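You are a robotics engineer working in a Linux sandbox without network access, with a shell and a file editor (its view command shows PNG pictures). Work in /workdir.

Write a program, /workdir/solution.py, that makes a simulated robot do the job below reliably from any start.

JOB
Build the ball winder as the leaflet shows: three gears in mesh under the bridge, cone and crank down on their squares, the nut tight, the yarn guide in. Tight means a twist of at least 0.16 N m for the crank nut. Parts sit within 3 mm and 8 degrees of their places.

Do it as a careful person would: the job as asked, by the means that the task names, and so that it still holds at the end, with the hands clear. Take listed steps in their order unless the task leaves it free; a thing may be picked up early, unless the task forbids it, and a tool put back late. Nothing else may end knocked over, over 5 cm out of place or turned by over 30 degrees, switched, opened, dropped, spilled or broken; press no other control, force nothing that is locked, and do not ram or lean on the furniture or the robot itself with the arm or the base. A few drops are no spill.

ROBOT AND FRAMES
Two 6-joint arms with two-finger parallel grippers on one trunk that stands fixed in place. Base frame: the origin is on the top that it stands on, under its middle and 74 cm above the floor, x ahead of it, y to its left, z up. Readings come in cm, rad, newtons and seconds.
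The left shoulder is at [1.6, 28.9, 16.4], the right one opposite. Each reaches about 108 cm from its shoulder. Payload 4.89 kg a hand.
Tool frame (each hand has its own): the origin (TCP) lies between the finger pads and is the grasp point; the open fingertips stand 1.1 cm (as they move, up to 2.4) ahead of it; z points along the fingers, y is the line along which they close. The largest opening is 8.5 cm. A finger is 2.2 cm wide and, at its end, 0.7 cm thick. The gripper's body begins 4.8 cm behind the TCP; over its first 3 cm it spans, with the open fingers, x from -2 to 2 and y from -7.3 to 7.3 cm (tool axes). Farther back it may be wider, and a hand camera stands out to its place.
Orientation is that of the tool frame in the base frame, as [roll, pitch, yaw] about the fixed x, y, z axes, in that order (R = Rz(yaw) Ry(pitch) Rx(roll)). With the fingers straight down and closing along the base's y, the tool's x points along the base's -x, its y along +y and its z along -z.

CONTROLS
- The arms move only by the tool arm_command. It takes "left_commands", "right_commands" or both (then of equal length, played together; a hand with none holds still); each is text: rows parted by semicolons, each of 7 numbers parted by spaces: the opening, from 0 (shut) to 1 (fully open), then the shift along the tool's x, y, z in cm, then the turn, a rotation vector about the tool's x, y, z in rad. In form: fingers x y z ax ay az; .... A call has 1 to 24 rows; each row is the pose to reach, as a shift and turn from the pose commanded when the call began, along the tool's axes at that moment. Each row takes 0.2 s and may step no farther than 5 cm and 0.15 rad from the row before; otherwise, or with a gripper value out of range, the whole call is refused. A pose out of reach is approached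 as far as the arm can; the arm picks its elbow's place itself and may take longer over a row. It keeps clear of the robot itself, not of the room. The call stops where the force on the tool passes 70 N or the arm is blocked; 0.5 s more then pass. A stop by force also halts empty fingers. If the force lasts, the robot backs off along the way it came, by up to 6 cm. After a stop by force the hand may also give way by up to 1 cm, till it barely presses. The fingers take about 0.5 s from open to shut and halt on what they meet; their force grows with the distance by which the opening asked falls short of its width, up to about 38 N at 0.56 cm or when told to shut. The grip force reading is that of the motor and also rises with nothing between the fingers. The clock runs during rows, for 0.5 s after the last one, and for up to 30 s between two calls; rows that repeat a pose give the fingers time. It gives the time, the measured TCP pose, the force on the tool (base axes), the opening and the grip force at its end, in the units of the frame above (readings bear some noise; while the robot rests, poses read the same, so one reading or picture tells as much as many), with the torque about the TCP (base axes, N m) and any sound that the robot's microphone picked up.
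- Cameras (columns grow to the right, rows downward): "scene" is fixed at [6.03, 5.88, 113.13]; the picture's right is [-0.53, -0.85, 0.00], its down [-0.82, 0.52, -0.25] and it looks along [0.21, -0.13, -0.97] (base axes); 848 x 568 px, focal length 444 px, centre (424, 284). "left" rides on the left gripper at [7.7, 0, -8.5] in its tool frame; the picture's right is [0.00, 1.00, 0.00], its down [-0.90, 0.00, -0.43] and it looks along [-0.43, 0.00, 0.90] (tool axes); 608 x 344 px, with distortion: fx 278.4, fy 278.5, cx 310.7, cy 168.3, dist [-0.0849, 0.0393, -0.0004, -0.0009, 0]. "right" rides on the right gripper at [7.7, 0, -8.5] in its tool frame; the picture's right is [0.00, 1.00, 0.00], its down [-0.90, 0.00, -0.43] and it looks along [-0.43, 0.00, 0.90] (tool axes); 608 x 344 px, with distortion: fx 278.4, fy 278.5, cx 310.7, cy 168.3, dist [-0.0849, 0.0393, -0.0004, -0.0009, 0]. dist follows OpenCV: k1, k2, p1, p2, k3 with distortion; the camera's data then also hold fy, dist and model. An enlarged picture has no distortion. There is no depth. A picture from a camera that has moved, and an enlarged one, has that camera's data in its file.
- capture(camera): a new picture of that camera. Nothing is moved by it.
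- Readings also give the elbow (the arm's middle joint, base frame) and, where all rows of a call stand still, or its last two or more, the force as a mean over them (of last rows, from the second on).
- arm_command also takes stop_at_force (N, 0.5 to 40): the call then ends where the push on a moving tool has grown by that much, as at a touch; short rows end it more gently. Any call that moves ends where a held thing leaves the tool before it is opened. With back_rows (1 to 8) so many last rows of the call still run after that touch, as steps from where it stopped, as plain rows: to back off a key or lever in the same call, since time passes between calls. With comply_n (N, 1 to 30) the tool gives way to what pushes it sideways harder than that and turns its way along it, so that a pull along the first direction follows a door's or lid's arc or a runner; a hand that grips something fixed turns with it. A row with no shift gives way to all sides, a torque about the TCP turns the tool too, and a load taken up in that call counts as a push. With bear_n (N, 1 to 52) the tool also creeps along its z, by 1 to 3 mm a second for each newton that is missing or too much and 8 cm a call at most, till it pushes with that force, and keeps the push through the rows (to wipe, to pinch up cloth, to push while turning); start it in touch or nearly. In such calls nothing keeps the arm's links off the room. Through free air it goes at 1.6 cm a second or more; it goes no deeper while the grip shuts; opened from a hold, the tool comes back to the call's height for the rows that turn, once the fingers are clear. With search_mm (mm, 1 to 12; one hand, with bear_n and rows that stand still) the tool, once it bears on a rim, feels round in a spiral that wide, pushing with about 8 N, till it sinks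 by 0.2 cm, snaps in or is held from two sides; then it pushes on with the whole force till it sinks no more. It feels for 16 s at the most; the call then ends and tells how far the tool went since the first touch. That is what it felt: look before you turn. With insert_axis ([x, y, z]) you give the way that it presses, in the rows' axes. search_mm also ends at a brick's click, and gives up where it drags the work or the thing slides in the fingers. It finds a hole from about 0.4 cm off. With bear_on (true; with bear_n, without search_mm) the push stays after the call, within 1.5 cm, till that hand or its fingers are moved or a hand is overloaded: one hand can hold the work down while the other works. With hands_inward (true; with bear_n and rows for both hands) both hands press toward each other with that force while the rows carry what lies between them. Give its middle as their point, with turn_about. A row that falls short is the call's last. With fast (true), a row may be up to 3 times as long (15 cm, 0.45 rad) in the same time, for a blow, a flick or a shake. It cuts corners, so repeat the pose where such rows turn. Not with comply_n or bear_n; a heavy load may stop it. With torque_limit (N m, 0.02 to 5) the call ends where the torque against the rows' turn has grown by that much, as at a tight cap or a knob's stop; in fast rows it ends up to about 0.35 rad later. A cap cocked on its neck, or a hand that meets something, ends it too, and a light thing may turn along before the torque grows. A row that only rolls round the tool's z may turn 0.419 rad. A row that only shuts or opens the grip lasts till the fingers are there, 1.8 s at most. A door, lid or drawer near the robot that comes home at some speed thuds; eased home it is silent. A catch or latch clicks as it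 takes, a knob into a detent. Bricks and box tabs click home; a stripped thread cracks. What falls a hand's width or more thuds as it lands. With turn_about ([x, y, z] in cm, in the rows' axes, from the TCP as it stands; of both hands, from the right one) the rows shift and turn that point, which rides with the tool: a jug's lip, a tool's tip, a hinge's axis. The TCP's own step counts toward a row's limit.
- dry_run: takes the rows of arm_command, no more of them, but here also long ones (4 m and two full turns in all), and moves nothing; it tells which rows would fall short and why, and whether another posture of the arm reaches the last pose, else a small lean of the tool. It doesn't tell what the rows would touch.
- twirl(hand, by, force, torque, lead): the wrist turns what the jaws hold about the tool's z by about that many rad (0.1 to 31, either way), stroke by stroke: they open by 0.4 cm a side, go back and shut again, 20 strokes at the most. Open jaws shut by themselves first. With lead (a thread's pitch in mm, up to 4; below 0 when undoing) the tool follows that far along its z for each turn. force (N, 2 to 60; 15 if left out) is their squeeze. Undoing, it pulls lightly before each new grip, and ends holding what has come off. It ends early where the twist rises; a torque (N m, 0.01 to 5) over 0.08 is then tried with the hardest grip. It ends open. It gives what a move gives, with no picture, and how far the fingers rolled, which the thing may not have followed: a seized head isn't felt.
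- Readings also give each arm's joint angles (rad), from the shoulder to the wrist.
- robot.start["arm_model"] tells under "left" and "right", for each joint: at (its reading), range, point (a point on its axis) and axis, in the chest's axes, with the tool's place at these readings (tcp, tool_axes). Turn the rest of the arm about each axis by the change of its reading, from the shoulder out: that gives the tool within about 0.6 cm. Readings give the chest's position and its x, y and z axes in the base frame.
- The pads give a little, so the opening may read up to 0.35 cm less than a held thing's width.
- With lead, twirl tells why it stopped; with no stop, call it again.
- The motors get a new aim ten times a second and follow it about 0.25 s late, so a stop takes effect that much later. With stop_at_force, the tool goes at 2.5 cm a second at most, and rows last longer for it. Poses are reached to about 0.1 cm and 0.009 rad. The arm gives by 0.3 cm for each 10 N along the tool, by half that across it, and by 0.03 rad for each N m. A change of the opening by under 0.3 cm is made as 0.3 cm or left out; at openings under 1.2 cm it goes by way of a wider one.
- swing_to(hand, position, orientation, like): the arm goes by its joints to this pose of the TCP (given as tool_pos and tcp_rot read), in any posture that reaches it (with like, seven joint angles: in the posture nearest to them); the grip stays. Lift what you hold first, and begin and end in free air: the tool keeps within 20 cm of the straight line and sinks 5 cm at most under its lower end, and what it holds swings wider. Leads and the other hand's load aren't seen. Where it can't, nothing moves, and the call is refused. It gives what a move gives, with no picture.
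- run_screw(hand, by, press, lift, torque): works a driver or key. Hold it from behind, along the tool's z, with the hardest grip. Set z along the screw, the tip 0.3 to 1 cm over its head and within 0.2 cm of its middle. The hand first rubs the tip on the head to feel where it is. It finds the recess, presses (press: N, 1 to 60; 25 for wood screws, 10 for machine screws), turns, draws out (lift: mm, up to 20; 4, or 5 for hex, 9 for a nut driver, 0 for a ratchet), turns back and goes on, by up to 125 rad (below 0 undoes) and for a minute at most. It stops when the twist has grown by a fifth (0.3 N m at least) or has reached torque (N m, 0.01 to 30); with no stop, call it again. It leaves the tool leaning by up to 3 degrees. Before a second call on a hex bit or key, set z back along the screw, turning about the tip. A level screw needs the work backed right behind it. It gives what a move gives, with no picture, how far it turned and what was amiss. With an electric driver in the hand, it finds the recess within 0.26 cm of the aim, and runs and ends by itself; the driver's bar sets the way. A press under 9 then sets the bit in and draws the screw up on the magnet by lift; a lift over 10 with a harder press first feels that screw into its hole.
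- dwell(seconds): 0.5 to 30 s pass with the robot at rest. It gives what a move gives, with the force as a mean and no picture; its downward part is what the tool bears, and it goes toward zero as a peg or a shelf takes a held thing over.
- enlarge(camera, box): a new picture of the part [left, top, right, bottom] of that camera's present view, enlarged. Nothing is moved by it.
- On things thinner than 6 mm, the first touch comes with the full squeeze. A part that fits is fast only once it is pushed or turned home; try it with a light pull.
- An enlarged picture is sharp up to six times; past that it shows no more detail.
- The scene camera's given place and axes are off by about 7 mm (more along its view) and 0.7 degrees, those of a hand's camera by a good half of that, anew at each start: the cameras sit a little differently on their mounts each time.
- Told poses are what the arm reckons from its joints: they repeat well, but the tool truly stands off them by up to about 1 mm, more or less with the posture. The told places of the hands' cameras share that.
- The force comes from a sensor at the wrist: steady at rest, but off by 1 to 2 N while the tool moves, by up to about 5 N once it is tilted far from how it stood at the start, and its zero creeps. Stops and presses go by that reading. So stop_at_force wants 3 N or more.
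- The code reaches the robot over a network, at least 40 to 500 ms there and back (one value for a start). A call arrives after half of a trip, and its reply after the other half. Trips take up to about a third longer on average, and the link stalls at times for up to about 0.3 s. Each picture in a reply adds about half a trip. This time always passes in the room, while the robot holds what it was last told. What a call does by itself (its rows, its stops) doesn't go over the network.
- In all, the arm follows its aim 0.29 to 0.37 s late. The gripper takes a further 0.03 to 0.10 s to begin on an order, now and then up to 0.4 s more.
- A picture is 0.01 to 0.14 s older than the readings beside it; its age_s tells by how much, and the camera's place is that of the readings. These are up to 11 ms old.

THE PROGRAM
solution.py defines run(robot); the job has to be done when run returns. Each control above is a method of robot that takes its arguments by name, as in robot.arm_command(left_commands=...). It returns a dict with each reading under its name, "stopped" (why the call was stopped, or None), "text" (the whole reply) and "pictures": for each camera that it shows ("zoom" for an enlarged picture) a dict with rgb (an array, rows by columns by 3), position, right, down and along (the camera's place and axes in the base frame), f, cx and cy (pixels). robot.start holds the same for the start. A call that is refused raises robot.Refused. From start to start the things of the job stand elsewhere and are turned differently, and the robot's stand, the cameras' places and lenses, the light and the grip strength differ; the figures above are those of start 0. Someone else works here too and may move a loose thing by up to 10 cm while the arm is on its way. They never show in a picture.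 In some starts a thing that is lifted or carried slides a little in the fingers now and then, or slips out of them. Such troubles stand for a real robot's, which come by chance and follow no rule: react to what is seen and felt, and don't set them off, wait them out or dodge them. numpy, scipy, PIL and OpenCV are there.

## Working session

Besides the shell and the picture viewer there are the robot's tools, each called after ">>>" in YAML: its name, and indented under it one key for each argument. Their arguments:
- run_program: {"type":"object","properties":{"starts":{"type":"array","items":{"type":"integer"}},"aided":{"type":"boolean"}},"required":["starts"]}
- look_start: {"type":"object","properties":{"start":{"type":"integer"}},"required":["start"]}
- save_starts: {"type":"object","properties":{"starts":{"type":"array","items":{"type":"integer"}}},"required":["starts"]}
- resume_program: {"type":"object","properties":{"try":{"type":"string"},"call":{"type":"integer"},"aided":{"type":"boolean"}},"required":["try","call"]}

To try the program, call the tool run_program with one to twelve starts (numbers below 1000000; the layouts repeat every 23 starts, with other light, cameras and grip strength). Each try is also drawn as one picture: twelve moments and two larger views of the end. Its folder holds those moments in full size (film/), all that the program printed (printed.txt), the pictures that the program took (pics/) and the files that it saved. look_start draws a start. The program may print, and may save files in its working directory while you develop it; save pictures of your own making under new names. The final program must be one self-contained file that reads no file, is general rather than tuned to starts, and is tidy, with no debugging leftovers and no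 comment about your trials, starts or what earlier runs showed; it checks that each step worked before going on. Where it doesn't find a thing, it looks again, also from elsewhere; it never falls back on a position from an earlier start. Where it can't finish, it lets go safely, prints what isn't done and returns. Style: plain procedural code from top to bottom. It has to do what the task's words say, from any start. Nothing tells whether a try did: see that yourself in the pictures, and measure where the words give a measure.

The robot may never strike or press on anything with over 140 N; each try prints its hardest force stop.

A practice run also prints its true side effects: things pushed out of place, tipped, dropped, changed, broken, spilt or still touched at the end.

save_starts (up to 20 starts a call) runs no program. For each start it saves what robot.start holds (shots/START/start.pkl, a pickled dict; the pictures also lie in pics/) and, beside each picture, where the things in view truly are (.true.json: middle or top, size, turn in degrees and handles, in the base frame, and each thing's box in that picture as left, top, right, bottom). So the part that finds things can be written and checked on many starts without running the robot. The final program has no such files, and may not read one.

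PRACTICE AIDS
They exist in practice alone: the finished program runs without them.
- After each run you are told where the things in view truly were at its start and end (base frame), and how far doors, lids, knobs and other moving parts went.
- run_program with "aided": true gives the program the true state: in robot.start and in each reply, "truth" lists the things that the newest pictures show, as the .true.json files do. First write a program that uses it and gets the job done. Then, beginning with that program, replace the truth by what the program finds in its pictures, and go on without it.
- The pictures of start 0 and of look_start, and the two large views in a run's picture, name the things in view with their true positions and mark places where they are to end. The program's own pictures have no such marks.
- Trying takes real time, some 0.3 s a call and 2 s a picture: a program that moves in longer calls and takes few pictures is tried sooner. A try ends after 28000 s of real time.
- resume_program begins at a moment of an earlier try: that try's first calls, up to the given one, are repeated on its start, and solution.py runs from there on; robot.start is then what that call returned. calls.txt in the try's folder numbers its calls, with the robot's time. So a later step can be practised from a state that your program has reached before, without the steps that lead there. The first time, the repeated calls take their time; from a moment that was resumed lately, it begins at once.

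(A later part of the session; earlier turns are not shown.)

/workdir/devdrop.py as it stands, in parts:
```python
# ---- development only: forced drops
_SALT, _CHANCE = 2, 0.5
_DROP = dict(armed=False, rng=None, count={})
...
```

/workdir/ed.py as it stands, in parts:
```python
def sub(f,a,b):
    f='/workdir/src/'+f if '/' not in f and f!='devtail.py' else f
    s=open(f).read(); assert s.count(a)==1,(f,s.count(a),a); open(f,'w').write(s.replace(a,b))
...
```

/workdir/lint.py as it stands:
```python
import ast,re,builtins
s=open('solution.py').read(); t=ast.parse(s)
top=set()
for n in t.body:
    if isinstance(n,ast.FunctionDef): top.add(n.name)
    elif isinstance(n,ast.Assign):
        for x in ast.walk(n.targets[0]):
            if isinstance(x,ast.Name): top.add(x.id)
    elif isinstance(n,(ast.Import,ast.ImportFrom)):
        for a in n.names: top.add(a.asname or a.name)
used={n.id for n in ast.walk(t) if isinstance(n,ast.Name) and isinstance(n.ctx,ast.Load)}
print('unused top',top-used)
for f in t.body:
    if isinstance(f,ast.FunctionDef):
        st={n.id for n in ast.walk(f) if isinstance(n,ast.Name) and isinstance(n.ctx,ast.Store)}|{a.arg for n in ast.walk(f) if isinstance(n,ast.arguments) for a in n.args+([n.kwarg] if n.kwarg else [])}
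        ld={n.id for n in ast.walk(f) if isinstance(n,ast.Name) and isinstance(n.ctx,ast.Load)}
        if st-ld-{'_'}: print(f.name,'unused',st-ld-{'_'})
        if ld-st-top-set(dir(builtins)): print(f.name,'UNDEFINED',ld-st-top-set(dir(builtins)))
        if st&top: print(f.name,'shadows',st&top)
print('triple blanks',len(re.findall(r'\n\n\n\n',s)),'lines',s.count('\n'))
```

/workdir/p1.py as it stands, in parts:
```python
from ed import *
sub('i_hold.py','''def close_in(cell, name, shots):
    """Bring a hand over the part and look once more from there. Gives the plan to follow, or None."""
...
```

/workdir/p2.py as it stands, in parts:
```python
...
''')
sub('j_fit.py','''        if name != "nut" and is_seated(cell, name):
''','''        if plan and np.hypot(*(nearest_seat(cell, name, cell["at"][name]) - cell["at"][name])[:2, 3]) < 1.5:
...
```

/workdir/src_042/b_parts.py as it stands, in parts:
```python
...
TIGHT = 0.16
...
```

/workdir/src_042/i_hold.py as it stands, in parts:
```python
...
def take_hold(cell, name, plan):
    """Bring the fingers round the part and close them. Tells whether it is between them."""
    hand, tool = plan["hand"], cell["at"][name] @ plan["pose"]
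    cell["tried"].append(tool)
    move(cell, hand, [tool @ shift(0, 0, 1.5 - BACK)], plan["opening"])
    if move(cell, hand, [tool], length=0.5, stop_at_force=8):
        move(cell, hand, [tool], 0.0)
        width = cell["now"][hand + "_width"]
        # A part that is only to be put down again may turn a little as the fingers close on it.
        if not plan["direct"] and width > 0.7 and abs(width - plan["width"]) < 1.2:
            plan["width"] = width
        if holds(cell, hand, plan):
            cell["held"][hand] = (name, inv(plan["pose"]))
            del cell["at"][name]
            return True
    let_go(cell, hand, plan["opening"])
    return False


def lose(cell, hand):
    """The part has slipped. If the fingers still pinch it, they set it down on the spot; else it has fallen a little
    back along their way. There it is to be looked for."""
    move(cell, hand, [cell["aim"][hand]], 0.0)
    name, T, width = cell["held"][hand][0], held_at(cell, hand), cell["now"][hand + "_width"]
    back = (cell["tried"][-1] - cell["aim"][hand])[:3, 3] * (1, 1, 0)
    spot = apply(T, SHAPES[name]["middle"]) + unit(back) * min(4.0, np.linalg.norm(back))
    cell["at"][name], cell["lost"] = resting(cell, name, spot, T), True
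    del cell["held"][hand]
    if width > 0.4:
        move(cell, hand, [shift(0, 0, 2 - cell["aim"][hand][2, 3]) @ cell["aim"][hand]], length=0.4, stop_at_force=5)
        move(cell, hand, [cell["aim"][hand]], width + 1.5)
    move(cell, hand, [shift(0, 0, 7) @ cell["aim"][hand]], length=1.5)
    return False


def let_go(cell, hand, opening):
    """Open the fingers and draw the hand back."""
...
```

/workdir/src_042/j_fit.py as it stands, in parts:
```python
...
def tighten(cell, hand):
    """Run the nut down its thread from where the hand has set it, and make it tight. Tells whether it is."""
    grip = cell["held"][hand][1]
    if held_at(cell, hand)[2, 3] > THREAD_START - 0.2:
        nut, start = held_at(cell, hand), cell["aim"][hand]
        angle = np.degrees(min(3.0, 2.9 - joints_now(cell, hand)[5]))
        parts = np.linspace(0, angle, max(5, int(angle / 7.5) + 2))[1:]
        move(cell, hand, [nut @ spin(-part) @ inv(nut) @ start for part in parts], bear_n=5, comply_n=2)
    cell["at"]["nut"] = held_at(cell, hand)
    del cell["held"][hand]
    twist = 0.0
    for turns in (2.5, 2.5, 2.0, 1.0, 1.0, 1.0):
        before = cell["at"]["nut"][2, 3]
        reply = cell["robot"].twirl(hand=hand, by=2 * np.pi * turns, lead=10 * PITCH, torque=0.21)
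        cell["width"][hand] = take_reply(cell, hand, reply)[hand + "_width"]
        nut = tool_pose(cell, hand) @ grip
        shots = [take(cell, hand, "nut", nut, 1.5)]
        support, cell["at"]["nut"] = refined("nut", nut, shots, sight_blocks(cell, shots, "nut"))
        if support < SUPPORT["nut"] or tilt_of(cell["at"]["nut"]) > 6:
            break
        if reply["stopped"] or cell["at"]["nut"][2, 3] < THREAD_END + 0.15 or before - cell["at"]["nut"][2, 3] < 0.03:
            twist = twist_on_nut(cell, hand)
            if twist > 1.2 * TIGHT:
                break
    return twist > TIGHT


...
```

View /workdir/v/a.png

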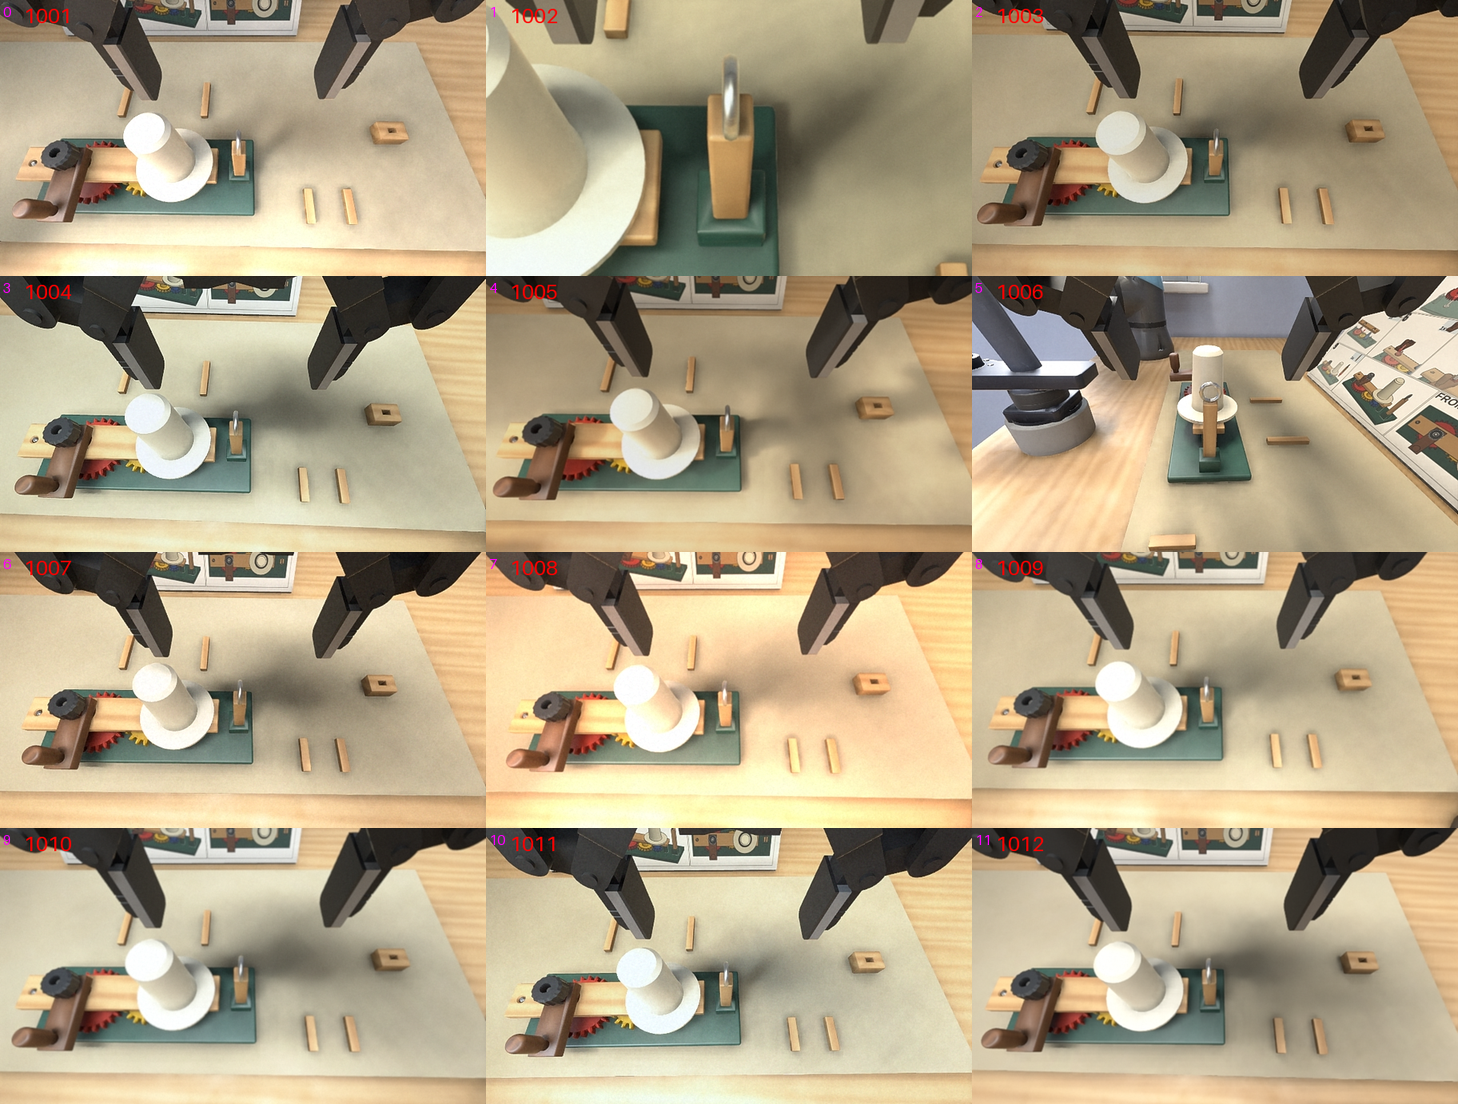

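```bash
cd /workdir && cat > p4.py <<'EOF'
from ed import *
sub('i_hold.py','''    del cell["held"][hand]
    if width > 0.4:''','''    del cell["held"][hand]
    print("Slipped from the fingers:", name)
    if width > 0.4:''')
sub('i_hold.py','''    let_go(cell, hand, plan["opening"])
    return False''','''    print("Got no hold on:", name)
    let_go(cell, hand, plan["opening"])
    return False''')
sub('j_fit.py','''                break
    return twist > TIGHT''','''                break
    print("The nut holds against %.2f N m." % twist)
    return twist > TIGHT''')
EOF
python3 p4.py; sed -i 's/^_SALT, _CHANCE = 2, 0.5/_SALT, _CHANCE = 3, 0.5/' devdrop.py; cat >> devdrop.py <<'EOF'
_print0 = print
def print(*a, **k):
    if not str(a[0]).startswith(("Slipped", "Got no", "The nut")): _print0(*a, **k)
EOF
./build.sh devdrop.py devtail.py
```

```text
(no output)
```

>>> run_program:
  starts: [139,141,142,145,146,149,153,158]
  aided: true

```text
start 139: the program ran to its end; ended at 1076 s after 510 calls; force stops 0; side effects: none; picture: runs/044_start139/film.png
truly, at the start (base frame, cm): large gear middle [23.3, 23.1, 3.3], turned -158.0 degrees; idler gear middle [34.2, 34.5, 2.1], turned -52.0 degrees; small gear middle [40.3, 3.4, 3.3], turned -161.0 degrees; gear bridge middle [34.2, -3.0, 2.2], turned -90.0 degrees; winding cone middle [33.6, -21.2, 4.9], turned -78.0 degrees; winder crank middle [11.8, -7.8, 2.2], turned 62.0 degrees; yarn guide middle [28.7, -34.0, 6.5], turned -90.0 degrees; crank nut middle [23.7, -32.0, 1.9], turned 77.0 degrees; ball winder leaflet middle [58.5, -3.0, 13.3], turned -90.0 degrees; winder project board middle [30.7, -3.0, 1.4], turned -90.0 degrees
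truly, at the end (base frame, cm): large gear middle [22.7, 3.2, 4.7], turned 89.0 degrees; idler gear middle [22.7, -3.2, 3.5], turned -139.0 degrees; small gear middle [22.7, -7.5, 4.7], turned -125.0 degrees; gear bridge middle [22.7, -1.2, 5.4], turned -90.0 degrees; winding cone middle [22.6, -7.5, 9.9], turned -125.0 degrees; winder crank middle [20.3, 3.2, 8.0], turned 179.0 degrees; yarn guide middle [22.7, -14.2, 7.7], turned 1.0 degrees; crank nut middle [22.7, 3.2, 8.1], turned -101.0 degrees
The winder is built.
cpu 144 s, pictures 100

start 141: the program ran to its end; ended at 1351 s after 675 calls; force stops 0; side effects: none; picture: runs/044_start141/film.png
truly, at the start (base frame, cm): large gear middle [17.7, 26.8, 3.3], turned -124.0 degrees; idler gear middle [31.8, 31.6, 2.1], turned 6.0 degrees; small gear middle [42.6, 0.6, 3.3], turned 25.0 degrees; gear bridge middle [34.2, 2.0, 2.2], turned -90.0 degrees; winding cone middle [32.7, -19.3, 4.9], turned 70.0 degrees; winder crank middle [13.0, 11.4, 2.6], turned -89.0 degrees; yarn guide middle [28.7, -29.0, 6.5], turned -90.0 degrees; crank nut middle [21.3, -35.0, 1.9], turned 88.0 degrees; ball winder leaflet middle [58.2, 3.9, 13.3], turned -91.0 degrees; winder project board middle [30.7, 2.0, 1.4], turned -90.0 degrees
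truly, at the end (base frame, cm): large gear middle [22.6, 8.1, 4.7], turned -89.0 degrees; idler gear middle [22.6, 1.8, 3.5], turned -100.0 degrees; small gear middle [22.7, -2.4, 4.7], turned 22.0 degrees; gear bridge middle [22.6, 3.8, 5.4], turned -90.0 degrees; winding cone middle [22.7, -2.4, 9.9], turned 22.0 degrees; winder crank middle [20.2, 8.1, 8.0], turned -180.0 degrees; yarn guide middle [22.7, -9.2, 7.7], turned -1.0 degrees; crank nut middle [22.6, 8.2, 8.1], turned -56.0 degrees
The winder is built.
cpu 360 s, pictures 133

start 142: the program ran to its end; ended at 983 s after 536 calls; force stops 0; side effects: none; picture: runs/044_start142/film.png
truly, at the start (base frame, cm): large gear middle [20.9, 28.1, 3.3], turned -79.0 degrees; idler gear middle [32.8, 31.6, 2.1], turned -150.0 degrees; small gear middle [37.2, 21.2, 3.3], turned -61.0 degrees; gear bridge middle [34.2, 2.0, 2.2], turned -90.0 degrees; winding cone middle [36.8, -17.3, 4.9], turned -114.0 degrees; winder crank middle [11.3, -26.8, 2.7], turned 34.0 degrees; yarn guide middle [28.7, -29.0, 6.5], turned -90.0 degrees; crank nut middle [20.5, -35.9, 1.9], turned -138.0 degrees; ball winder leaflet middle [58.5, 2.0, 13.3], turned -90.0 degrees; winder project board middle [30.7, 2.0, 1.4], turned -90.0 degrees
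truly, at the end (base frame, cm): large gear middle [22.6, 8.2, 4.7], turned -91.0 degrees; idler gear middle [22.6, 1.8, 3.5], turned 121.0 degrees; small gear middle [22.7, -2.4, 4.7], turned -128.0 degrees; gear bridge middle [22.6, 3.8, 5.4], turned -90.0 degrees; winding cone middle [22.7, -2.4, 9.9], turned -130.0 degrees; winder crank middle [20.2, 8.2, 8.0], turned 179.0 degrees; yarn guide middle [22.7, -9.2, 7.7], turned -178.0 degrees; crank nut middle [22.6, 8.2, 8.1], turned -123.0 degrees
The winder is built.
cpu 210 s, pictures 107

start 145: the program ran to its end; ended at 1071 s after 491 calls; force stops 0; side effects: none; picture: runs/044_start145/film.png
truly, at the start (base frame, cm): large gear middle [21.9, 17.6, 3.3], turned -96.0 degrees; idler gear middle [34.7, 34.3, 2.1], turned -95.0 degrees; small gear middle [44.5, 15.9, 3.3], turned 3.0 degrees; gear bridge middle [39.2, -2.9, 2.2], turned -90.0 degrees; winding cone middle [37.0, -25.0, 4.9], turned -13.0 degrees; winder crank middle [27.3, -39.5, 3.1], turned 12.0 degrees; yarn guide middle [33.7, -34.0, 6.5], turned -90.0 degrees; crank nut middle [17.9, -36.9, 1.0], turned 144.0 degrees; ball winder leaflet middle [63.2, -7.6, 13.3], turned -90.0 degrees; winder project board middle [35.7, -3.0, 1.4], turned -90.0 degrees; winder base middle [27.7, -3.0, 4.7], turned -90.0 degrees
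truly, at the end (base frame, cm): large gear middle [27.6, 3.2, 4.7], turned 1.0 degrees; idler gear middle [27.7, -3.2, 3.5], turned -180.0 degrees; small gear middle [27.6, -7.4, 4.7], turned -54.0 degrees; gear bridge middle [27.6, -1.1, 5.4], turned -90.0 degrees; winding cone middle [27.6, -7.4, 9.9], turned -53.0 degrees; winder crank middle [25.2, 3.2, 8.0], turned -180.0 degrees; yarn guide middle [27.7, -14.2, 7.7], turned 180.0 degrees; crank nut middle [27.6, 3.2, 8.1], turned -169.0 degrees
The winder is built.
cpu 239 s, pictures 96

start 146: the program ran to its end; ended at 1566 s after 823 calls; force stops 0; side effects: none; picture: runs/044_start146/film.png
truly, at the start (base frame, cm): large gear middle [29.8, 29.0, 3.3], turned -148.0 degrees; idler gear middle [43.8, 25.5, 2.1], turned 45.0 degrees; small gear middle [48.8, 2.2, 3.3], turned 123.0 degrees; gear bridge middle [39.2, -3.0, 2.2], turned -90.0 degrees; winding cone middle [42.2, -23.0, 4.9], turned 177.0 degrees; winder crank middle [30.1, -42.6, 3.1], turned -55.0 degrees; yarn guide middle [33.7, -34.0, 6.5], turned -90.0 degrees; crank nut middle [10.0, -5.6, 1.0], turned 66.0 degrees; ball winder leaflet middle [63.5, -3.0, 13.3], turned -90.0 degrees; winder project board middle [35.7, -3.0, 1.4], turned -90.0 degrees; winder base middle [27.7, -3.0, 4.7], turned -90.0 degrees
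truly, at the end (base frame, cm): large gear middle [27.6, 3.2, 4.7], turned -92.0 degrees; idler gear middle [27.6, -3.2, 3.5], turned -20.0 degrees; small gear middle [27.6, -7.4, 4.7], turned 57.0 degrees; gear bridge middle [27.6, -1.2, 5.4], turned -90.0 degrees; winding cone middle [27.6, -7.4, 9.9], turned -31.0 degrees; winder crank middle [25.2, 3.2, 8.0], turned 178.0 degrees; yarn guide middle [27.7, -14.2, 7.7], turned 1.0 degrees; crank nut middle [27.6, 3.2, 8.1], turned -80.0 degrees
The winder is built.
cpu 480 s, pictures 151

start 149: the program ran to its end; ended at 1518 s after 683 calls; force stops 0; side effects: none; picture: runs/044_start149/film.png
truly, at the start (base frame, cm): large gear middle [17.2, 18.6, 3.0], turned 1.0 degrees; idler gear middle [36.4, 28.4, 2.1], turned -61.0 degrees; small gear middle [44.3, 14.1, 3.3], turned -21.0 degrees; gear bridge middle [39.2, -2.9, 2.2], turned -90.0 degrees; winding cone middle [45.3, -24.1, 4.9], turned -173.0 degrees; yarn guide middle [33.7, -34.0, 6.5], turned -90.0 degrees; crank nut middle [13.1, -1.2, 1.0], turned 77.0 degrees; ball winder leaflet middle [63.5, -3.0, 13.3], turned -90.0 degrees; winder project board middle [35.7, -3.0, 1.4], turned -90.0 degrees; winder base middle [27.7, -3.0, 4.7], turned -90.0 degrees
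truly, at the end (base frame, cm): large gear middle [27.6, 3.2, 4.7], turned 1.0 degrees; idler gear middle [27.7, -3.2, 3.5], turned 159.0 degrees; small gear middle [27.7, -7.4, 4.7], turned -89.0 degrees; gear bridge middle [27.7, -1.1, 5.4], turned -90.0 degrees; winding cone middle [27.7, -7.4, 9.9], turned -180.0 degrees; winder crank middle [25.3, 3.1, 8.0], turned -179.0 degrees; yarn guide middle [27.7, -14.2, 7.7], turned 0.0 degrees; crank nut middle [27.7, 3.2, 8.1], turned -56.0 degrees
The winder is built.
cpu 304 s, pictures 129

start 153: the program ran to its end; ended at 1773 s after 825 calls; force stops 0; side effects: none; picture: runs/044_start153/film.png
truly, at the start (base frame, cm): large gear middle [20.6, 35.2, 3.3], turned -163.0 degrees; idler gear middle [36.5, 34.4, 2.1], turned -137.0 degrees; small gear middle [30.6, 18.9, 3.3], turned -162.0 degrees; gear bridge middle [34.2, 2.0, 2.2], turned -90.0 degrees; winding cone middle [35.5, -18.8, 4.9], turned -135.0 degrees; winder crank middle [18.7, -25.4, 3.6], turned -131.0 degrees; yarn guide middle [28.7, -29.0, 6.5], turned -90.0 degrees; crank nut middle [19.8, -34.9, 1.9], turned 35.0 degrees; ball winder leaflet middle [58.5, 2.0, 13.3], turned -90.0 degrees; winder project board middle [30.7, 2.0, 1.4], turned -90.0 degrees
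truly, at the end (base frame, cm): large gear middle [22.5, 8.3, 4.7], turned 180.0 degrees; idler gear middle [22.6, 2.0, 3.5], turned -178.0 degrees; gear bridge middle [22.6, 4.0, 5.4], turned -89.0 degrees; winding cone middle [22.6, -2.3, 9.9], turned -163.0 degrees; winder crank middle [20.2, 8.3, 8.0], turned 180.0 degrees; yarn guide middle [22.7, -9.1, 7.7], turned 180.0 degrees; crank nut middle [22.5, 8.3, 8.1], turned -79.0 degrees
The winder is built.
cpu 752 s, pictures 150

start 158: the program ran to its end; ended at 1321 s after 632 calls; force stops 0; side effects: none; picture: runs/044_start158/film.png
truly, at the start (base frame, cm): large gear middle [22.5, 39.7, 3.3], turned -90.0 degrees; small gear middle [42.1, 12.0, 3.3], turned 170.0 degrees; gear bridge middle [34.2, 2.0, 2.2], turned -90.0 degrees; winding cone middle [29.8, -16.9, 4.9], turned 99.0 degrees; winder crank middle [12.9, 0.5, 2.7], turned 103.0 degrees; yarn guide middle [28.7, -29.0, 6.5], turned -90.0 degrees; ball winder leaflet middle [58.5, 2.0, 13.3], turned -90.0 degrees; winder project board middle [30.7, 2.0, 1.4], turned -90.0 degrees
truly, at the end (base frame, cm): large gear middle [22.5, 8.3, 4.7], turned -90.0 degrees; idler gear middle [22.6, 1.9, 3.5], turned 161.0 degrees; small gear middle [22.6, -2.4, 4.7], turned 125.0 degrees; gear bridge middle [22.6, 3.9, 5.4], turned -89.0 degrees; winding cone middle [22.6, -2.3, 9.9], turned 124.0 degrees; winder crank middle [20.1, 8.2, 8.0], turned -180.0 degrees; yarn guide middle [22.7, -9.2, 7.7], turned 1.0 degrees
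The winder is built.
cpu 219 s, pictures 117
```

```bash
cd /workdir && ./build.sh && python3 lint.py; awk 'length>120' solution.py | head; wc -l solution.py; cat build.sh; grep -n -i -E "dev|truth|debug|open\(" solution.py | head -20
```

```text
unused top {'run'}
run UNDEFINED {'refusal'}
triple blanks 0 lines 1755
1755 solution.py
#!/bin/bash
cd /workdir; cat src/*.py "$@" > solution.py; python3 -m pyflakes solution.py 2>/dev/null; python3 -c "compile(open('solution.py').read(),'s','exec')"
```

```bash
cd /workdir && sed -n 1,480p solution.py
```

```text
"""Builds the ball winder: large gear, idler, small gear, bridge, crank, nut, cone and yarn guide, in that order.

Each part is found by fitting a model of its edges to pictures from the hands' cameras. It is taken with a grip that
also has room at its seat, lowered gently, and looked at before the next one. A part that slips is searched for and
taken again.
"""
from functools import lru_cache
from heapq import heappop, heappush
from itertools import islice, product

import cv2
import numpy as np
from scipy.optimize import least_squares
from scipy.spatial import ConvexHull
from scipy.spatial.distance import cdist
from scipy.spatial.transform import Rotation

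# ---------------------------------------------------------------- poses (4 x 4, cm, degrees)

UP = np.array([0.0, 0.0, 1.0])


def unit(v):
    return np.asarray(v, float) / max(np.linalg.norm(v), 1e-12)


def pose(place=(0, 0, 0), axes=np.eye(3)):
    T = np.eye(4)
    T[:3, :3], T[:3, 3] = axes, place
    return T


def shift(x=0.0, y=0.0, z=0.0):
    return pose((x, y, z))


def turn(axis, degrees):
    return pose(axes=cv2.Rodrigues(unit(axis) * np.radians(degrees))[0])


def spin(degrees):
    return turn(UP, degrees)


def inv(T):
    return pose(-T[:3, :3].T @ T[:3, 3], T[:3, :3].T)


def apply(T, points):
    return np.asarray(points, float) @ T[:3, :3].T + T[:3, 3]


def from_vector(v):
    return pose(v[:3], cv2.Rodrigues(np.array(v[3:6], float))[0])


def to_vector(T):
    return np.r_[T[:3, 3], Rotation.from_matrix(T[:3, :3]).as_rotvec()]


def angle_between(a, b):
    return np.degrees(np.arccos(np.clip(unit(a) @ unit(b), -1, 1)))


def tilt_of(T):
    return angle_between(T[:3, 2], UP)


def heading(T):
    return np.degrees(np.arctan2(T[1, 0] - T[0, 1], T[0, 0] + T[1, 1]))


def wrap(degrees, period=360.0):
    return (degrees + period / 2) % period - period / 2


# ---------------------------------------------------------------- shapes

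def ring(radius, z, x=0.0, y=0.0, n=36):
    a = np.arange(n) * 2 * np.pi / n
    return np.c_[x + radius * np.cos(a), y + radius * np.sin(a), np.full(n, z)]


def rect(half_x, half_y, z, x=0.0, y=0.0):
    return np.array([[x + a * half_x, y + b * half_y, z] for a, b in ((1, 1), (-1, 1), (-1, -1), (1, -1))])


def lathe(profile, x=0.0, y=0.0, n=36):
    return np.vstack([ring(radius, z, x, y, n) for radius, z in profile])


def block(half_x, half_y, low, high, x=0.0, y=0.0):
    return np.vstack([rect(half_x, half_y, low, x, y), rect(half_x, half_y, high, x, y)])


def grown(points, r):
    ways = np.array([unit(np.array(v) - 1.0) for v in np.ndindex(3, 3, 3) if v != (1, 1, 1)])
    return (np.array(points)[:, None] + r * ways).reshape(-1, 3)


def rounded(half_x, half_y, low, high, r, x=0.0, y=0.0):
    return grown(block(half_x - r, half_y - r, low + r, high - r, x, y), r)


def planes_of(points):
    return np.unique(ConvexHull(points).equations.round(6), axis=0)


def thinned(points, spacing):
    return points[np.unique(np.round(points / spacing), axis=0, return_index=True)[1]]


def make_shape(solids, smooth=(), rims=(), bulk=None, spacing=0.15):
    """A thing made of convex solids (smooth ones show no creases) and the rims of holes (points, normal, depth).

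    Points along its edges are matched to pictures; its bulk is a plainer outline that hides and hinders others."""
    edges = []
    for k, points in enumerate([*solids, *smooth]):
        hull = ConvexHull(points)
        face, side = np.nonzero(hull.neighbors > np.arange(len(hull.neighbors))[:, None])
        n1, n2 = hull.equations[face, :3], hull.equations[hull.neighbors[face, side], :3]
        a, b = (points[hull.simplices[face, (side + s) % 3]] for s in (1, 2))
        bend = (n1 * n2).sum(1)
        edges.append(np.c_[a, b, n1, n2, (bend < 0.9) & (k < len(solids)), 0 * bend][bend < 0.99999])
    for points, normal, depth in rims:
        edges.append(np.c_[points, np.roll(points, 1, 0), np.tile((*normal, *normal, 1, depth), (len(points), 1))])
    edges = np.vstack(edges)
    span = edges[:, 3:6] - edges[:, :3]
    length = np.linalg.norm(span, axis=1)
    count = np.maximum(1, np.round(length / spacing)).astype(int)
    own = np.repeat(np.arange(len(edges)), count)
    part = (np.concatenate([np.arange(c) for c in count]) + 0.5) / count[own]
    point, n1, n2 = edges[own, :3] + span[own] * part[:, None], edges[own, 6:9], edges[own, 9:12]
    planes, bend = [planes_of(p) for p in [*solids, *smooth]], (n1 * n2).sum(1, keepdims=True)
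    beyond = [point + 0.02 * (a - bend * b) - 0.002 * b for a, b in ((n1, n2), (n2, n1))]
    real = (bend[:, 0] > 0.9) | (np.minimum(*(clearance(planes, p) for p in beyond)) > 0)
    own, point, n1, n2 = own[real], point[real], n1[real], n2[real]
    corners = np.vstack([*solids, *smooth])
    low, high, bulk = corners.min(0), corners.max(0), bulk or [*solids, *smooth]
    return dict(point=point, tangent=span[own] / length[own, None], n1=n1, n2=n2, sharp=edges[own, 12] > 0,
                level1=(point * n1).sum(1), level2=(point * n2).sum(1),
                weight=np.minimum(1.0, length[own] / count[own] / spacing),
                lifted=point + (0.012 + edges[own, 13:] / 2) * (n1 + n2),
                planes=planes, corners=corners[ConvexHull(corners).vertices],
                lumps=bulk, bulk=[planes_of(p) for p in bulk], skin=thinned(point, 0.4),
                middle=(low + high) / 2, size=np.linalg.norm(high - low), longest=np.eye(3)[np.argmax(high - low)])


def move_planes(T, solids):
    return [planes @ inv(T) for planes in solids]


def stacked(solids):
    return np.vstack(solids).astype(np.float32), np.cumsum([0] + [len(p) for p in solids[:-1]])


def crosses(solids, starts, ends):
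    """Which of the lines from starts to ends pass through one of the solids."""
    planes, first = stacked(solids)
    height = planes[:, :3] @ starts.T.astype(np.float32) + planes[:, 3:]
    rate = planes[:, :3] @ (ends - starts).T.astype(np.float32)
    t = -height / np.where(np.abs(rate) < 1e-9, np.float32(1e-9), rate)
    enter = np.maximum.reduceat(np.where(rate <= -1e-9, t, 0), first)
    leave = np.minimum.reduceat(np.where(rate > -1e-9, t, 1), first)
    return (np.maximum(enter, 0) < np.minimum(leave, 1)).any(0)


def clearances(solids, points):
    """For each solid, how far each point stays outside it (below 0: inside)."""
    planes, first = stacked(solids)
    return np.maximum.reduceat(planes[:, :3] @ points.T.astype(np.float32) + planes[:, 3:], first)


def clearance(solids, points):
    return clearances(solids, points).min(0)


# ---------------------------------------------------------------- the kit

BOARD_TOP = 0.9
AXLES = dict(large=6.22, idler=-0.16, small=-4.44)
TEETH = dict(large=24, idler=18, small=10)
MATES = dict(idler="large", small="idler", crank="large")
DOWELS = (-7.62, 11.32)
SOCKET = -11.23
STAND, RESTS = (-2.0, -31.0), (3.5, 0.0)
THREAD_START, THREAD_END, PITCH = 8.05, 7.25, 0.125
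TIGHT = 0.16


def board_shape():
    bars = [rounded(2.9, 0.5, 0.7, 1.7, 0.08, RESTS[0], y) for y in (-6.0, 6.0)]
    strips = [rounded(2.0, 0.5, 0.7, 1.7, 0.08, -11.5, y) for y in (-19.5, -24.2)]
    return make_shape([], [block(16, 41, 0, BOARD_TOP), rounded(1.3, 1.8, 0.7, 2.7, 0.08, *STAND), *bars, *strips],
                      spacing=0.4)


def base_shape():
    pins = [(y, 0.9, 2.4, 0.4, top) for y, top in zip(AXLES.values(), (8.5, 4.8, 7.0))]
    pins += [(y, 0.8, 5.0, 0.3, 5.9) for y in DOWELS]
    solids, bulk = [], [block(4.79, 13.0, BOARD_TOP, 2.1), block(1.2, 1.2, 2.0, 3.97, 0, SOCKET)]
    for y, foot, shoulder, radius, top in pins:
        solids += [lathe([(foot, 2.05), (foot, shoulder)], 0, y),
                   lathe([(radius, shoulder - 0.03), (radius, top - 0.16), (radius - 0.12, top)], 0, y, 24)]
        bulk += [lathe([(foot, 2.05), (foot, shoulder)], 0, y, 12), lathe([(radius, 2.05), (radius, top)], 0, y, 8)]
    smooth = [rounded(4.79, 13.0, BOARD_TOP, 2.1, 0.1), rounded(1.2, 1.2, 1.5, 3.97, 0.1, 0, SOCKET)]
    return make_shape(solids, smooth, [(rect(0.5, 0.31, 3.97, 0, SOCKET), UP, 0)], bulk)


def gear_shape(teeth, hub, top):
    root, tip = 0.15 * teeth - 0.35, 0.15 * teeth + 0.27
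    flank = [(root - 0.06, 0.24), (root + 0.25, 0.215), (tip, 0.07)]
    tooth = np.array([(x, s * y, z) for x, y in flank for s in (1, -1) for z in (0.16, 0.84)]
                     + [(x, s * 0.075, z) for x in (root - 0.06, tip - 0.03) for s in (1, -1) for z in (0, 1)])
    solids = [lathe([(root, 0), (root, 1)], n=48), lathe([(1.1, 0.95), (1.1, hub - 0.1), (1.0, hub)])]
    solids += [apply(spin(360 * k / teeth), tooth) for k in range(teeth)]
    bulk = [lathe([(tip, 0), (tip, 1)], n=20), lathe([(1.1, 0), (1.1, hub)], n=12)]
    if top > hub:
        solids.append(np.vstack([block(0.7, 0.7, hub - 0.05, top - 0.155), rect(0.58, 0.58, top)]))
        bulk.append(solids[-1])
    return make_shape(solids, [], [(ring(0.42, top, n=24), UP, 0)], bulk, 0.12)


def bridge_shape():
    holes = [(-9.47, 0.34), (9.47, 0.34), (-6.28, 1.18), (4.36, 1.18)]
    rims = [(ring(r + more, z, 0, y), UP, 0.9 - z) for y, r in holes for more, z in ((0.12, 0.9), (0, 0.76))]
    return make_shape([], [rounded(1.89, 10.66, 0, 0.9, 0.1)], rims, spacing=0.2)


def crank_shape():
    knob = lathe([(0.33, 1.18), (0.81, 2.2), (0.81, 4.2), (0.62, 4.4)], 5.04, 0, 24)
    rims = [(rect(0.78, 0.78, 1.2), UP, 0), (rect(0.82, 0.82, 0), -UP, 0)]
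    return make_shape([], [rounded(3.7, 1.3, 0, 1.2, 0.1, 2.35), knob], rims)


def nut_shape():
    knurl, boss = [(0.9, 0.45), (1.45, 0.58), (1.45, 1.7), (1.245, 1.9)], lathe([(0.89, 0), (0.89, 0.5)], n=24)
    rims = [(ring(0.51, 1.9, n=16), UP, 0), (ring(0.51, 0, n=16), -UP, 0)]
    solids = [apply(spin(way), lathe(knurl, n=8)) for way in (11.25, -11.25)]
    return make_shape([*solids, boss], [], rims, [0.97 * lathe(knurl, n=16), boss], 0.08)


def cone_shape():
    outline = [[(4.0, 0), (4.0, 0.5)], [(2.14, 0.48), (1.75, 7.6), (1.41, 8.0)]]
    rims = [(ring(2.16, 0.5), UP, 0), (ring(1.76, 7.6), UP, 0)]
    rims += [(rect(0.83, 0.83, 0), -UP, 0), (rect(0.72, 0.72, 0.15), -UP, 0.15)]
    return make_shape([lathe(p, n=48) for p in outline], [], rims, [lathe(p, n=16) for p in outline], 0.2)


def guide_shape():
    wire = ring(0.19, 0, 0.9, 0, 8)[:, [0, 2, 1]]
    bead = np.vstack([wire, apply(spin(30), wire)])
    eye = [apply(shift(0, 0, 9.35) @ turn((1, 0, 0), 90) @ spin(30 * k), bead) for k in range(12)]
    post = [rounded(0.69, 0.6, 1.43, 8.37, 0.08), np.vstack([rect(0.4, 0.18, 0), block(0.49, 0.28, 0.1, 1.45)])]
    return make_shape([], post + eye, bulk=post + [np.vstack(eye)])


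SHAPES = dict(board=board_shape(), base=base_shape(), large=gear_shape(24, 3.6, 4.8), idler=gear_shape(18, 2.4, 2.4),
              small=gear_shape(10, 3.6, 4.8), bridge=bridge_shape(), crank=crank_shape(), nut=nut_shape(),
              cone=cone_shape(), guide=guide_shape())
SQUARE = make_shape([np.vstack([block(0.7, 0.7, 3.6, 4.645), rect(0.58, 0.58, 4.8)])], spacing=0.1)
STEPS = ("large", "idler", "small", "bridge", "crank", "nut", "cone", "guide")


# ---------------------------------------------------------------- fitting shapes to pictures

def project(shot, points):
    q = apply(inv(shot["pose"]), points)
    return q[..., :2] / np.maximum(q[..., 2:], 0.5) * shot["f"] + (shot["cx"], shot["cy"])


def rays(shot, pixels):
    pixels = np.atleast_2d(pixels)
    way = np.c_[(pixels - (shot["cx"], shot["cy"])) / shot["f"], np.ones(len(pixels))] @ shot["pose"][:3, :3].T
    return way / np.linalg.norm(way, axis=1, keepdims=True)


def on_level(shot, pixels, z):
    way, eye = rays(shot, pixels), shot["pose"][:3, 3]
    return eye + way * ((z - eye[2]) / np.minimum(way[:, 2], -1e-3))[:, None]


def in_picture(shot, uv, border=3):
    height, width = shot["rgb"].shape[:2]
    return ((uv > border) & (uv < (width - 1 - border, height - 1 - border))).all(-1)


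def sample(image, uv):
    uv = uv.astype(np.float32)
    return cv2.remap(image, uv[..., 0], uv[..., 1], cv2.INTER_LINEAR, borderMode=cv2.BORDER_REPLICATE)


def visible_edges(shape, T, shot, others=(), most=700):
    """Edge points of the shape that this picture can show: place, tangent and weight, in the shape's frame."""
    eye = apply(inv(T), shot["pose"][:3, 3])
    f1, f2 = shape["n1"] @ eye > shape["level1"], shape["n2"] @ eye > shape["level2"]
    keep = np.nonzero((f1 != f2) | (f1 & shape["sharp"]))[0]
    keep = keep[in_picture(shot, project(shot, apply(T, shape["point"][keep])))]
    stride = 1 + len(keep) // (2 * most)
    keep = keep[::stride]
    if len(keep):
        hiding = shape["planes"] + move_planes(inv(T), [*others, *shot["hiding"]])
        keep = keep[~crosses(hiding, shape["lifted"][keep], eye[None])]
    return shape["point"][keep], shape["tangent"][keep], (shape["weight"] * np.where(f1 & f2, 0.5, 1.0))[keep] * stride


def edge_profiles(shot, points, tangents, reach):
    """The change of colour across each edge point, for steps of one pixel out to the reach."""
    uv = project(shot, points)
    along = project(shot, points + 0.01 * tangents) - uv
    along /= np.linalg.norm(along, axis=1, keepdims=True) + 1e-12
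    across = np.c_[-along[:, 1], along[:, 0]]
    line = uv[:, None] + np.arange(-reach - 2, reach + 3)[:, None] * across[:, None]
    colour = sum(sample(shot["lab"], line + s * along[:, None]) for s in (-1.5, 0, 1.5)) / 3
    return np.linalg.norm(colour[:, 2:] - colour[:, :-2], axis=2) / 2, across


def match_edges(shot, points, tangents, reach):
    """For each edge point: the way across it, the offset of the picture's edge in pixels, and how clear that is."""
    slope, across = edge_profiles(shot, points, tangents, reach)
    inner, steps = slope[:, 1:-1], np.arange(-reach, reach + 1)
    peak = (inner >= slope[:, :-2]) & (inner > slope[:, 2:])
    merit = peak * inner / (inner + 4.0) * np.exp(-1.5 * (steps / reach) ** 2)
    k, n = merit.argmax(1), np.arange(len(points))
    a, b, c = slope[n, k], slope[n, k + 1], slope[n, k + 2]
    offset = steps[k] + 0.5 * (a - c) / np.minimum(a - 2 * b + c, -1e-6)
    return across, np.clip(offset, -reach, reach), peak[n, k] * b ** 2 / (b ** 2 + 6.0)


def edge_equations(shot, T, edges, reach, centre):
    """Weighted equations for a small move of the shape (a shift, and a turn about centre), in pixels."""
    points, tangents = apply(T, edges[0]), edges[1] @ T[:3, :3].T
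    across, offset, clear = match_edges(shot, points, tangents, reach)
    q = apply(inv(shot["pose"]), points)
    way = np.c_[across, -(across * q[:, :2]).sum(1) / q[:, 2]] * (shot["f"] / q[:, 2:]) @ shot["pose"][:3, :3].T
    weight = np.sqrt(edges[2] * clear / (1 + (offset / (0.35 * reach)) ** 2))
    return np.c_[way, np.cross(points - centre, way)] * weight[:, None], offset * weight


def edge_support(shape, T, shots, others=()):
    """The share of the shape's visible edges that the pictures bear out, from 0 to 1; each direction counts alike."""
    found, total = np.zeros(4), np.full(4, 1e-9)
    for shot in shots:
        points, tangents, weight = visible_edges(shape, T, shot, others)
        if len(points):
            across, offset, clear = match_edges(shot, apply(T, points), tangents @ T[:3, :3].T, 4)
            along = project(shot, apply(T, shape["middle"] + np.array([(0, 0, 0), shape["longest"]])))
            way = np.arctan2(*across.T) - np.arctan2(*(along[1] - along[0]))
            way = np.round(way * 4 / np.pi).astype(int) % 4
            found += np.bincount(way, weight * clear * np.exp(-(offset / 1.5) ** 2), 4)
            total += np.bincount(way, weight, 4)
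    return np.exp(np.average(np.log(found / total + 0.05), weights=total / (total + 0.1 * total.sum()))) - 0.05


def edge_evidence(shape, T, shots, others):
    """How much of the pictures' edges the shape accounts for, less what it claims in vain."""
    evidence = 0.0
    for shot in shots:
        points, tangents, _ = visible_edges(shape, T, shot, others, 2000)
        if len(points):
            _, offset, clear = match_edges(shot, apply(T, points), tangents @ T[:3, :3].T, 4)
            side = 0.25 * shot["f"] / np.linalg.norm(shot["pose"][:3, 3] - (0, 0, 3) - T[:3, 3] * (1, 1, 0))
            _, tile = np.unique(project(shot, apply(T, points)) // side, axis=0, return_inverse=True)
            met = np.zeros(tile.max() + 1)
            np.maximum.at(met, tile.ravel(), clear * np.exp(-(offset / 1.5) ** 2))
            evidence += (met - 0.3).sum()
    return evidence


def moved(T, step, centre):
    return pose(centre) @ from_vector(step) @ pose(-centre) @ T


def fit_edges(shape, T, shots, slack=(0.2, 0.1, 0.05), stiff=(0, 0, 0, 0, 0, 0), others=()):
    """Move the shape until its edges lie on those of the pictures; stiff holds back single ways of moving."""
    gone, stiff = np.zeros(6), np.array(stiff, float)
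    for reach_cm in slack:
        edges = [visible_edges(shape, T, shot, others) for shot in shots]
        for _ in range(3):
            centre = apply(T, shape["middle"])
            A, b = [np.diag(stiff), np.diag([8.0] * 3 + [15.0] * 3)], [-stiff * gone, np.zeros(6)]
            for shot, seen in zip(shots, edges):
                if len(seen[0]):
                    reach = max(3, int(reach_cm * shot["f"] / np.linalg.norm(centre - shot["pose"][:3, 3]) + 0.5))
                    rows, offsets = edge_equations(shot, T, seen, reach, centre)
                    A.append(rows)
                    b.append(offsets)
            step = np.linalg.lstsq(np.vstack(A), np.concatenate(b), rcond=None)[0]
            T, gone = moved(T, step, centre), gone + step
    return T


def edge_ways(shot, T, points, tangents):
    """Which of eight directions lies across each of these edge points in the picture, and its pixels to the cm."""
    along = (project(shot, apply(T, points + 0.01 * tangents)) - project(shot, apply(T, points))) / 0.01
    return np.round(np.arctan2(along[:, 0], -along[:, 1]) * 8 / np.pi).astype(int) % 8, np.hypot(*along.T)


def edge_fields(shot, scale):
    """For eight directions, how much each pixel of the shrunk picture looks like an edge across that direction.

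    The edges of the things that the picture is known to show are left out."""
    lab = cv2.resize(shot["lab"], None, fx=scale, fy=scale, interpolation=cv2.INTER_AREA)
    gx, gy = cv2.Sobel(lab, -1, 1, 0) / 8, cv2.Sobel(lab, -1, 0, 1) / 8
    total, known, fields = (gx ** 2 + gy ** 2).sum(2) + 1e-6, np.zeros((8, *lab.shape[:2]), np.uint8), []
    for shape, T, others in shot.get("known", ()):
        points, tangents, _ = visible_edges(shape, T, shot, others, 5000)
        u, v = np.minimum((project(shot, apply(T, points)) + 0.5) * scale, np.array(lab.shape[1::-1]) - 1).astype(int).T
        known[(edge_ways(shot, T, points, tangents)[0] + np.array([[-1], [0], [1]])) % 8, v, u] = 1
    crest = total / (total + 8) * np.minimum(1, 2.5 * total / cv2.dilate(total, np.ones((3, 3)))) ** 2
    for a, explained in zip(np.arange(8) * np.pi / 8, known):
        field = crest * (((gx * np.cos(a) + gy * np.sin(a)) ** 2).sum(2) / total) ** 3
        field = np.where(cv2.dilate(explained, np.ones((3, 3))), 0.25 * field, field)
        fields.append(np.pad(cv2.GaussianBlur(field.astype(np.float32), (0, 0), 0.6), 1))
    return np.array(fields)


def best_matches(shape, guesses, shot, radius, step, others=(), ways=np.eye(3)[:2], levels=(0.0,)):
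    """Slide each guess along two ways, also raised by the levels, and rate how its edges meet those of the picture.

    Gives each one's best place as (rating, pose), the best first."""
    line = np.arange(-round(radius / step), round(radius / step) + 1) * step
    grid = np.array([(a, b) for a in line for b in line if np.hypot(a, b) <= radius + step / 2]) @ ways
    middle, eye = apply(guesses[0], shape["middle"]), shot["pose"][:3, 3]
    fine = min(1.3 / step, shot["f"] / np.linalg.norm(middle - eye))
    scale = fine * np.linalg.norm(middle - eye) / shot["f"]
    field = edge_fields(shot, scale)
    busy = cv2.GaussianBlur(field.sum(0), (0, 0), 0.18 * shape["size"] * fine)
    grid = grid[np.argsort(-sample(busy, project(shot, middle + grid)[None] * scale + 1)[0])[:2500]]
    grid = np.vstack([grid + (eye - middle - grid) * level / max(1.0, eye[2] - middle[2]) for level in levels])
    offsets, found = np.float32(grid @ shot["pose"][:3, :3]).T[..., None], []
    for T in guesses:
        points, tangents, weight = visible_edges(shape, T, shot, others, 80)
        x, y, z = np.float32(apply(inv(shot["pose"]) @ T, points)).T[:, None] + offsets
        zoom = np.float32(scale * shot["f"]) / np.maximum(z, 0.5)
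        u = np.clip(x * zoom + np.float32((shot["cx"] + 0.5) * scale + 1), 0, field.shape[2] - 1).astype(np.int32)
        v = np.clip(y * zoom + np.float32((shot["cy"] + 0.5) * scale + 1), 0, field.shape[1] - 1).astype(np.int32)
        way, length = edge_ways(shot, T, points, tangents)
        weight = np.float32(weight * length * scale / fine)
        met = field.take((np.int32(way) * field.shape[1] + v) * field.shape[2] + u) @ weight
        found.append((met.max(), weight.sum(), pose(grid[met.argmax()]) @ T))
    usual = max(total for _, total, _ in found) + 4 * shape["size"]
    return sorted(((2 * met / (total + usual), T) for met, total, T in found), key=lambda match: -match[0])


# ---------------------------------------------------------------- the arms

HANDS = ("left", "right")
SIDE = dict(left=1.0, right=-1.0)
OTHER = dict(left="right", right="left")
WIDEST = 8.5
CAMERA = pose((7.7, 0, -8.5), np.array([[0, -0.9028, -0.43], [1, 0, 0], [0, -0.43, 0.9028]]))


def down(yaw=0.0, lean=0.0):
    """Fingers down. At yaw 0 the camera is on the robot's side; a lean swings the fingers toward the camera."""
    return spin(yaw) @ turn((0, 1, 0), 180 + lean)


def tool_pose(cell, hand):
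    now = cell["now"]
    return pose(now[hand + "_tool_pos"], Rotation.from_euler("xyz", now[hand + "_tcp_rot"]).as_matrix())


def read_arm(start, hand):
    model, chest = start["arm_model"][hand], np.array(start["chest position"])
    real = [k for k, (low, high) in enumerate(model["range"]) if high > low]
    axes = Rotation.from_matrix(np.array(model["tool_axes"]).T).as_matrix()
    return dict(real=real, at=np.array(model["at"])[real], range=np.array(model["range"])[real],
                point=np.array(model["point"])[real] + chest, axis=np.array([unit(model["axis"][k]) for k in real]),
                tool=pose(model["tcp"] + chest, axes))


def forward(arm, angles):
    """The tool's pose at these joint angles, and a point on each joint's axis and its direction."""
    R, t, points, axes = np.eye(3), np.zeros(3), [], []
    for point, axis, change in zip(arm["point"], arm["axis"], angles - arm["at"]):
        points.append(R @ point + t)
        axes.append(R @ axis)
        R = R @ cv2.Rodrigues(axis * change)[0]
```

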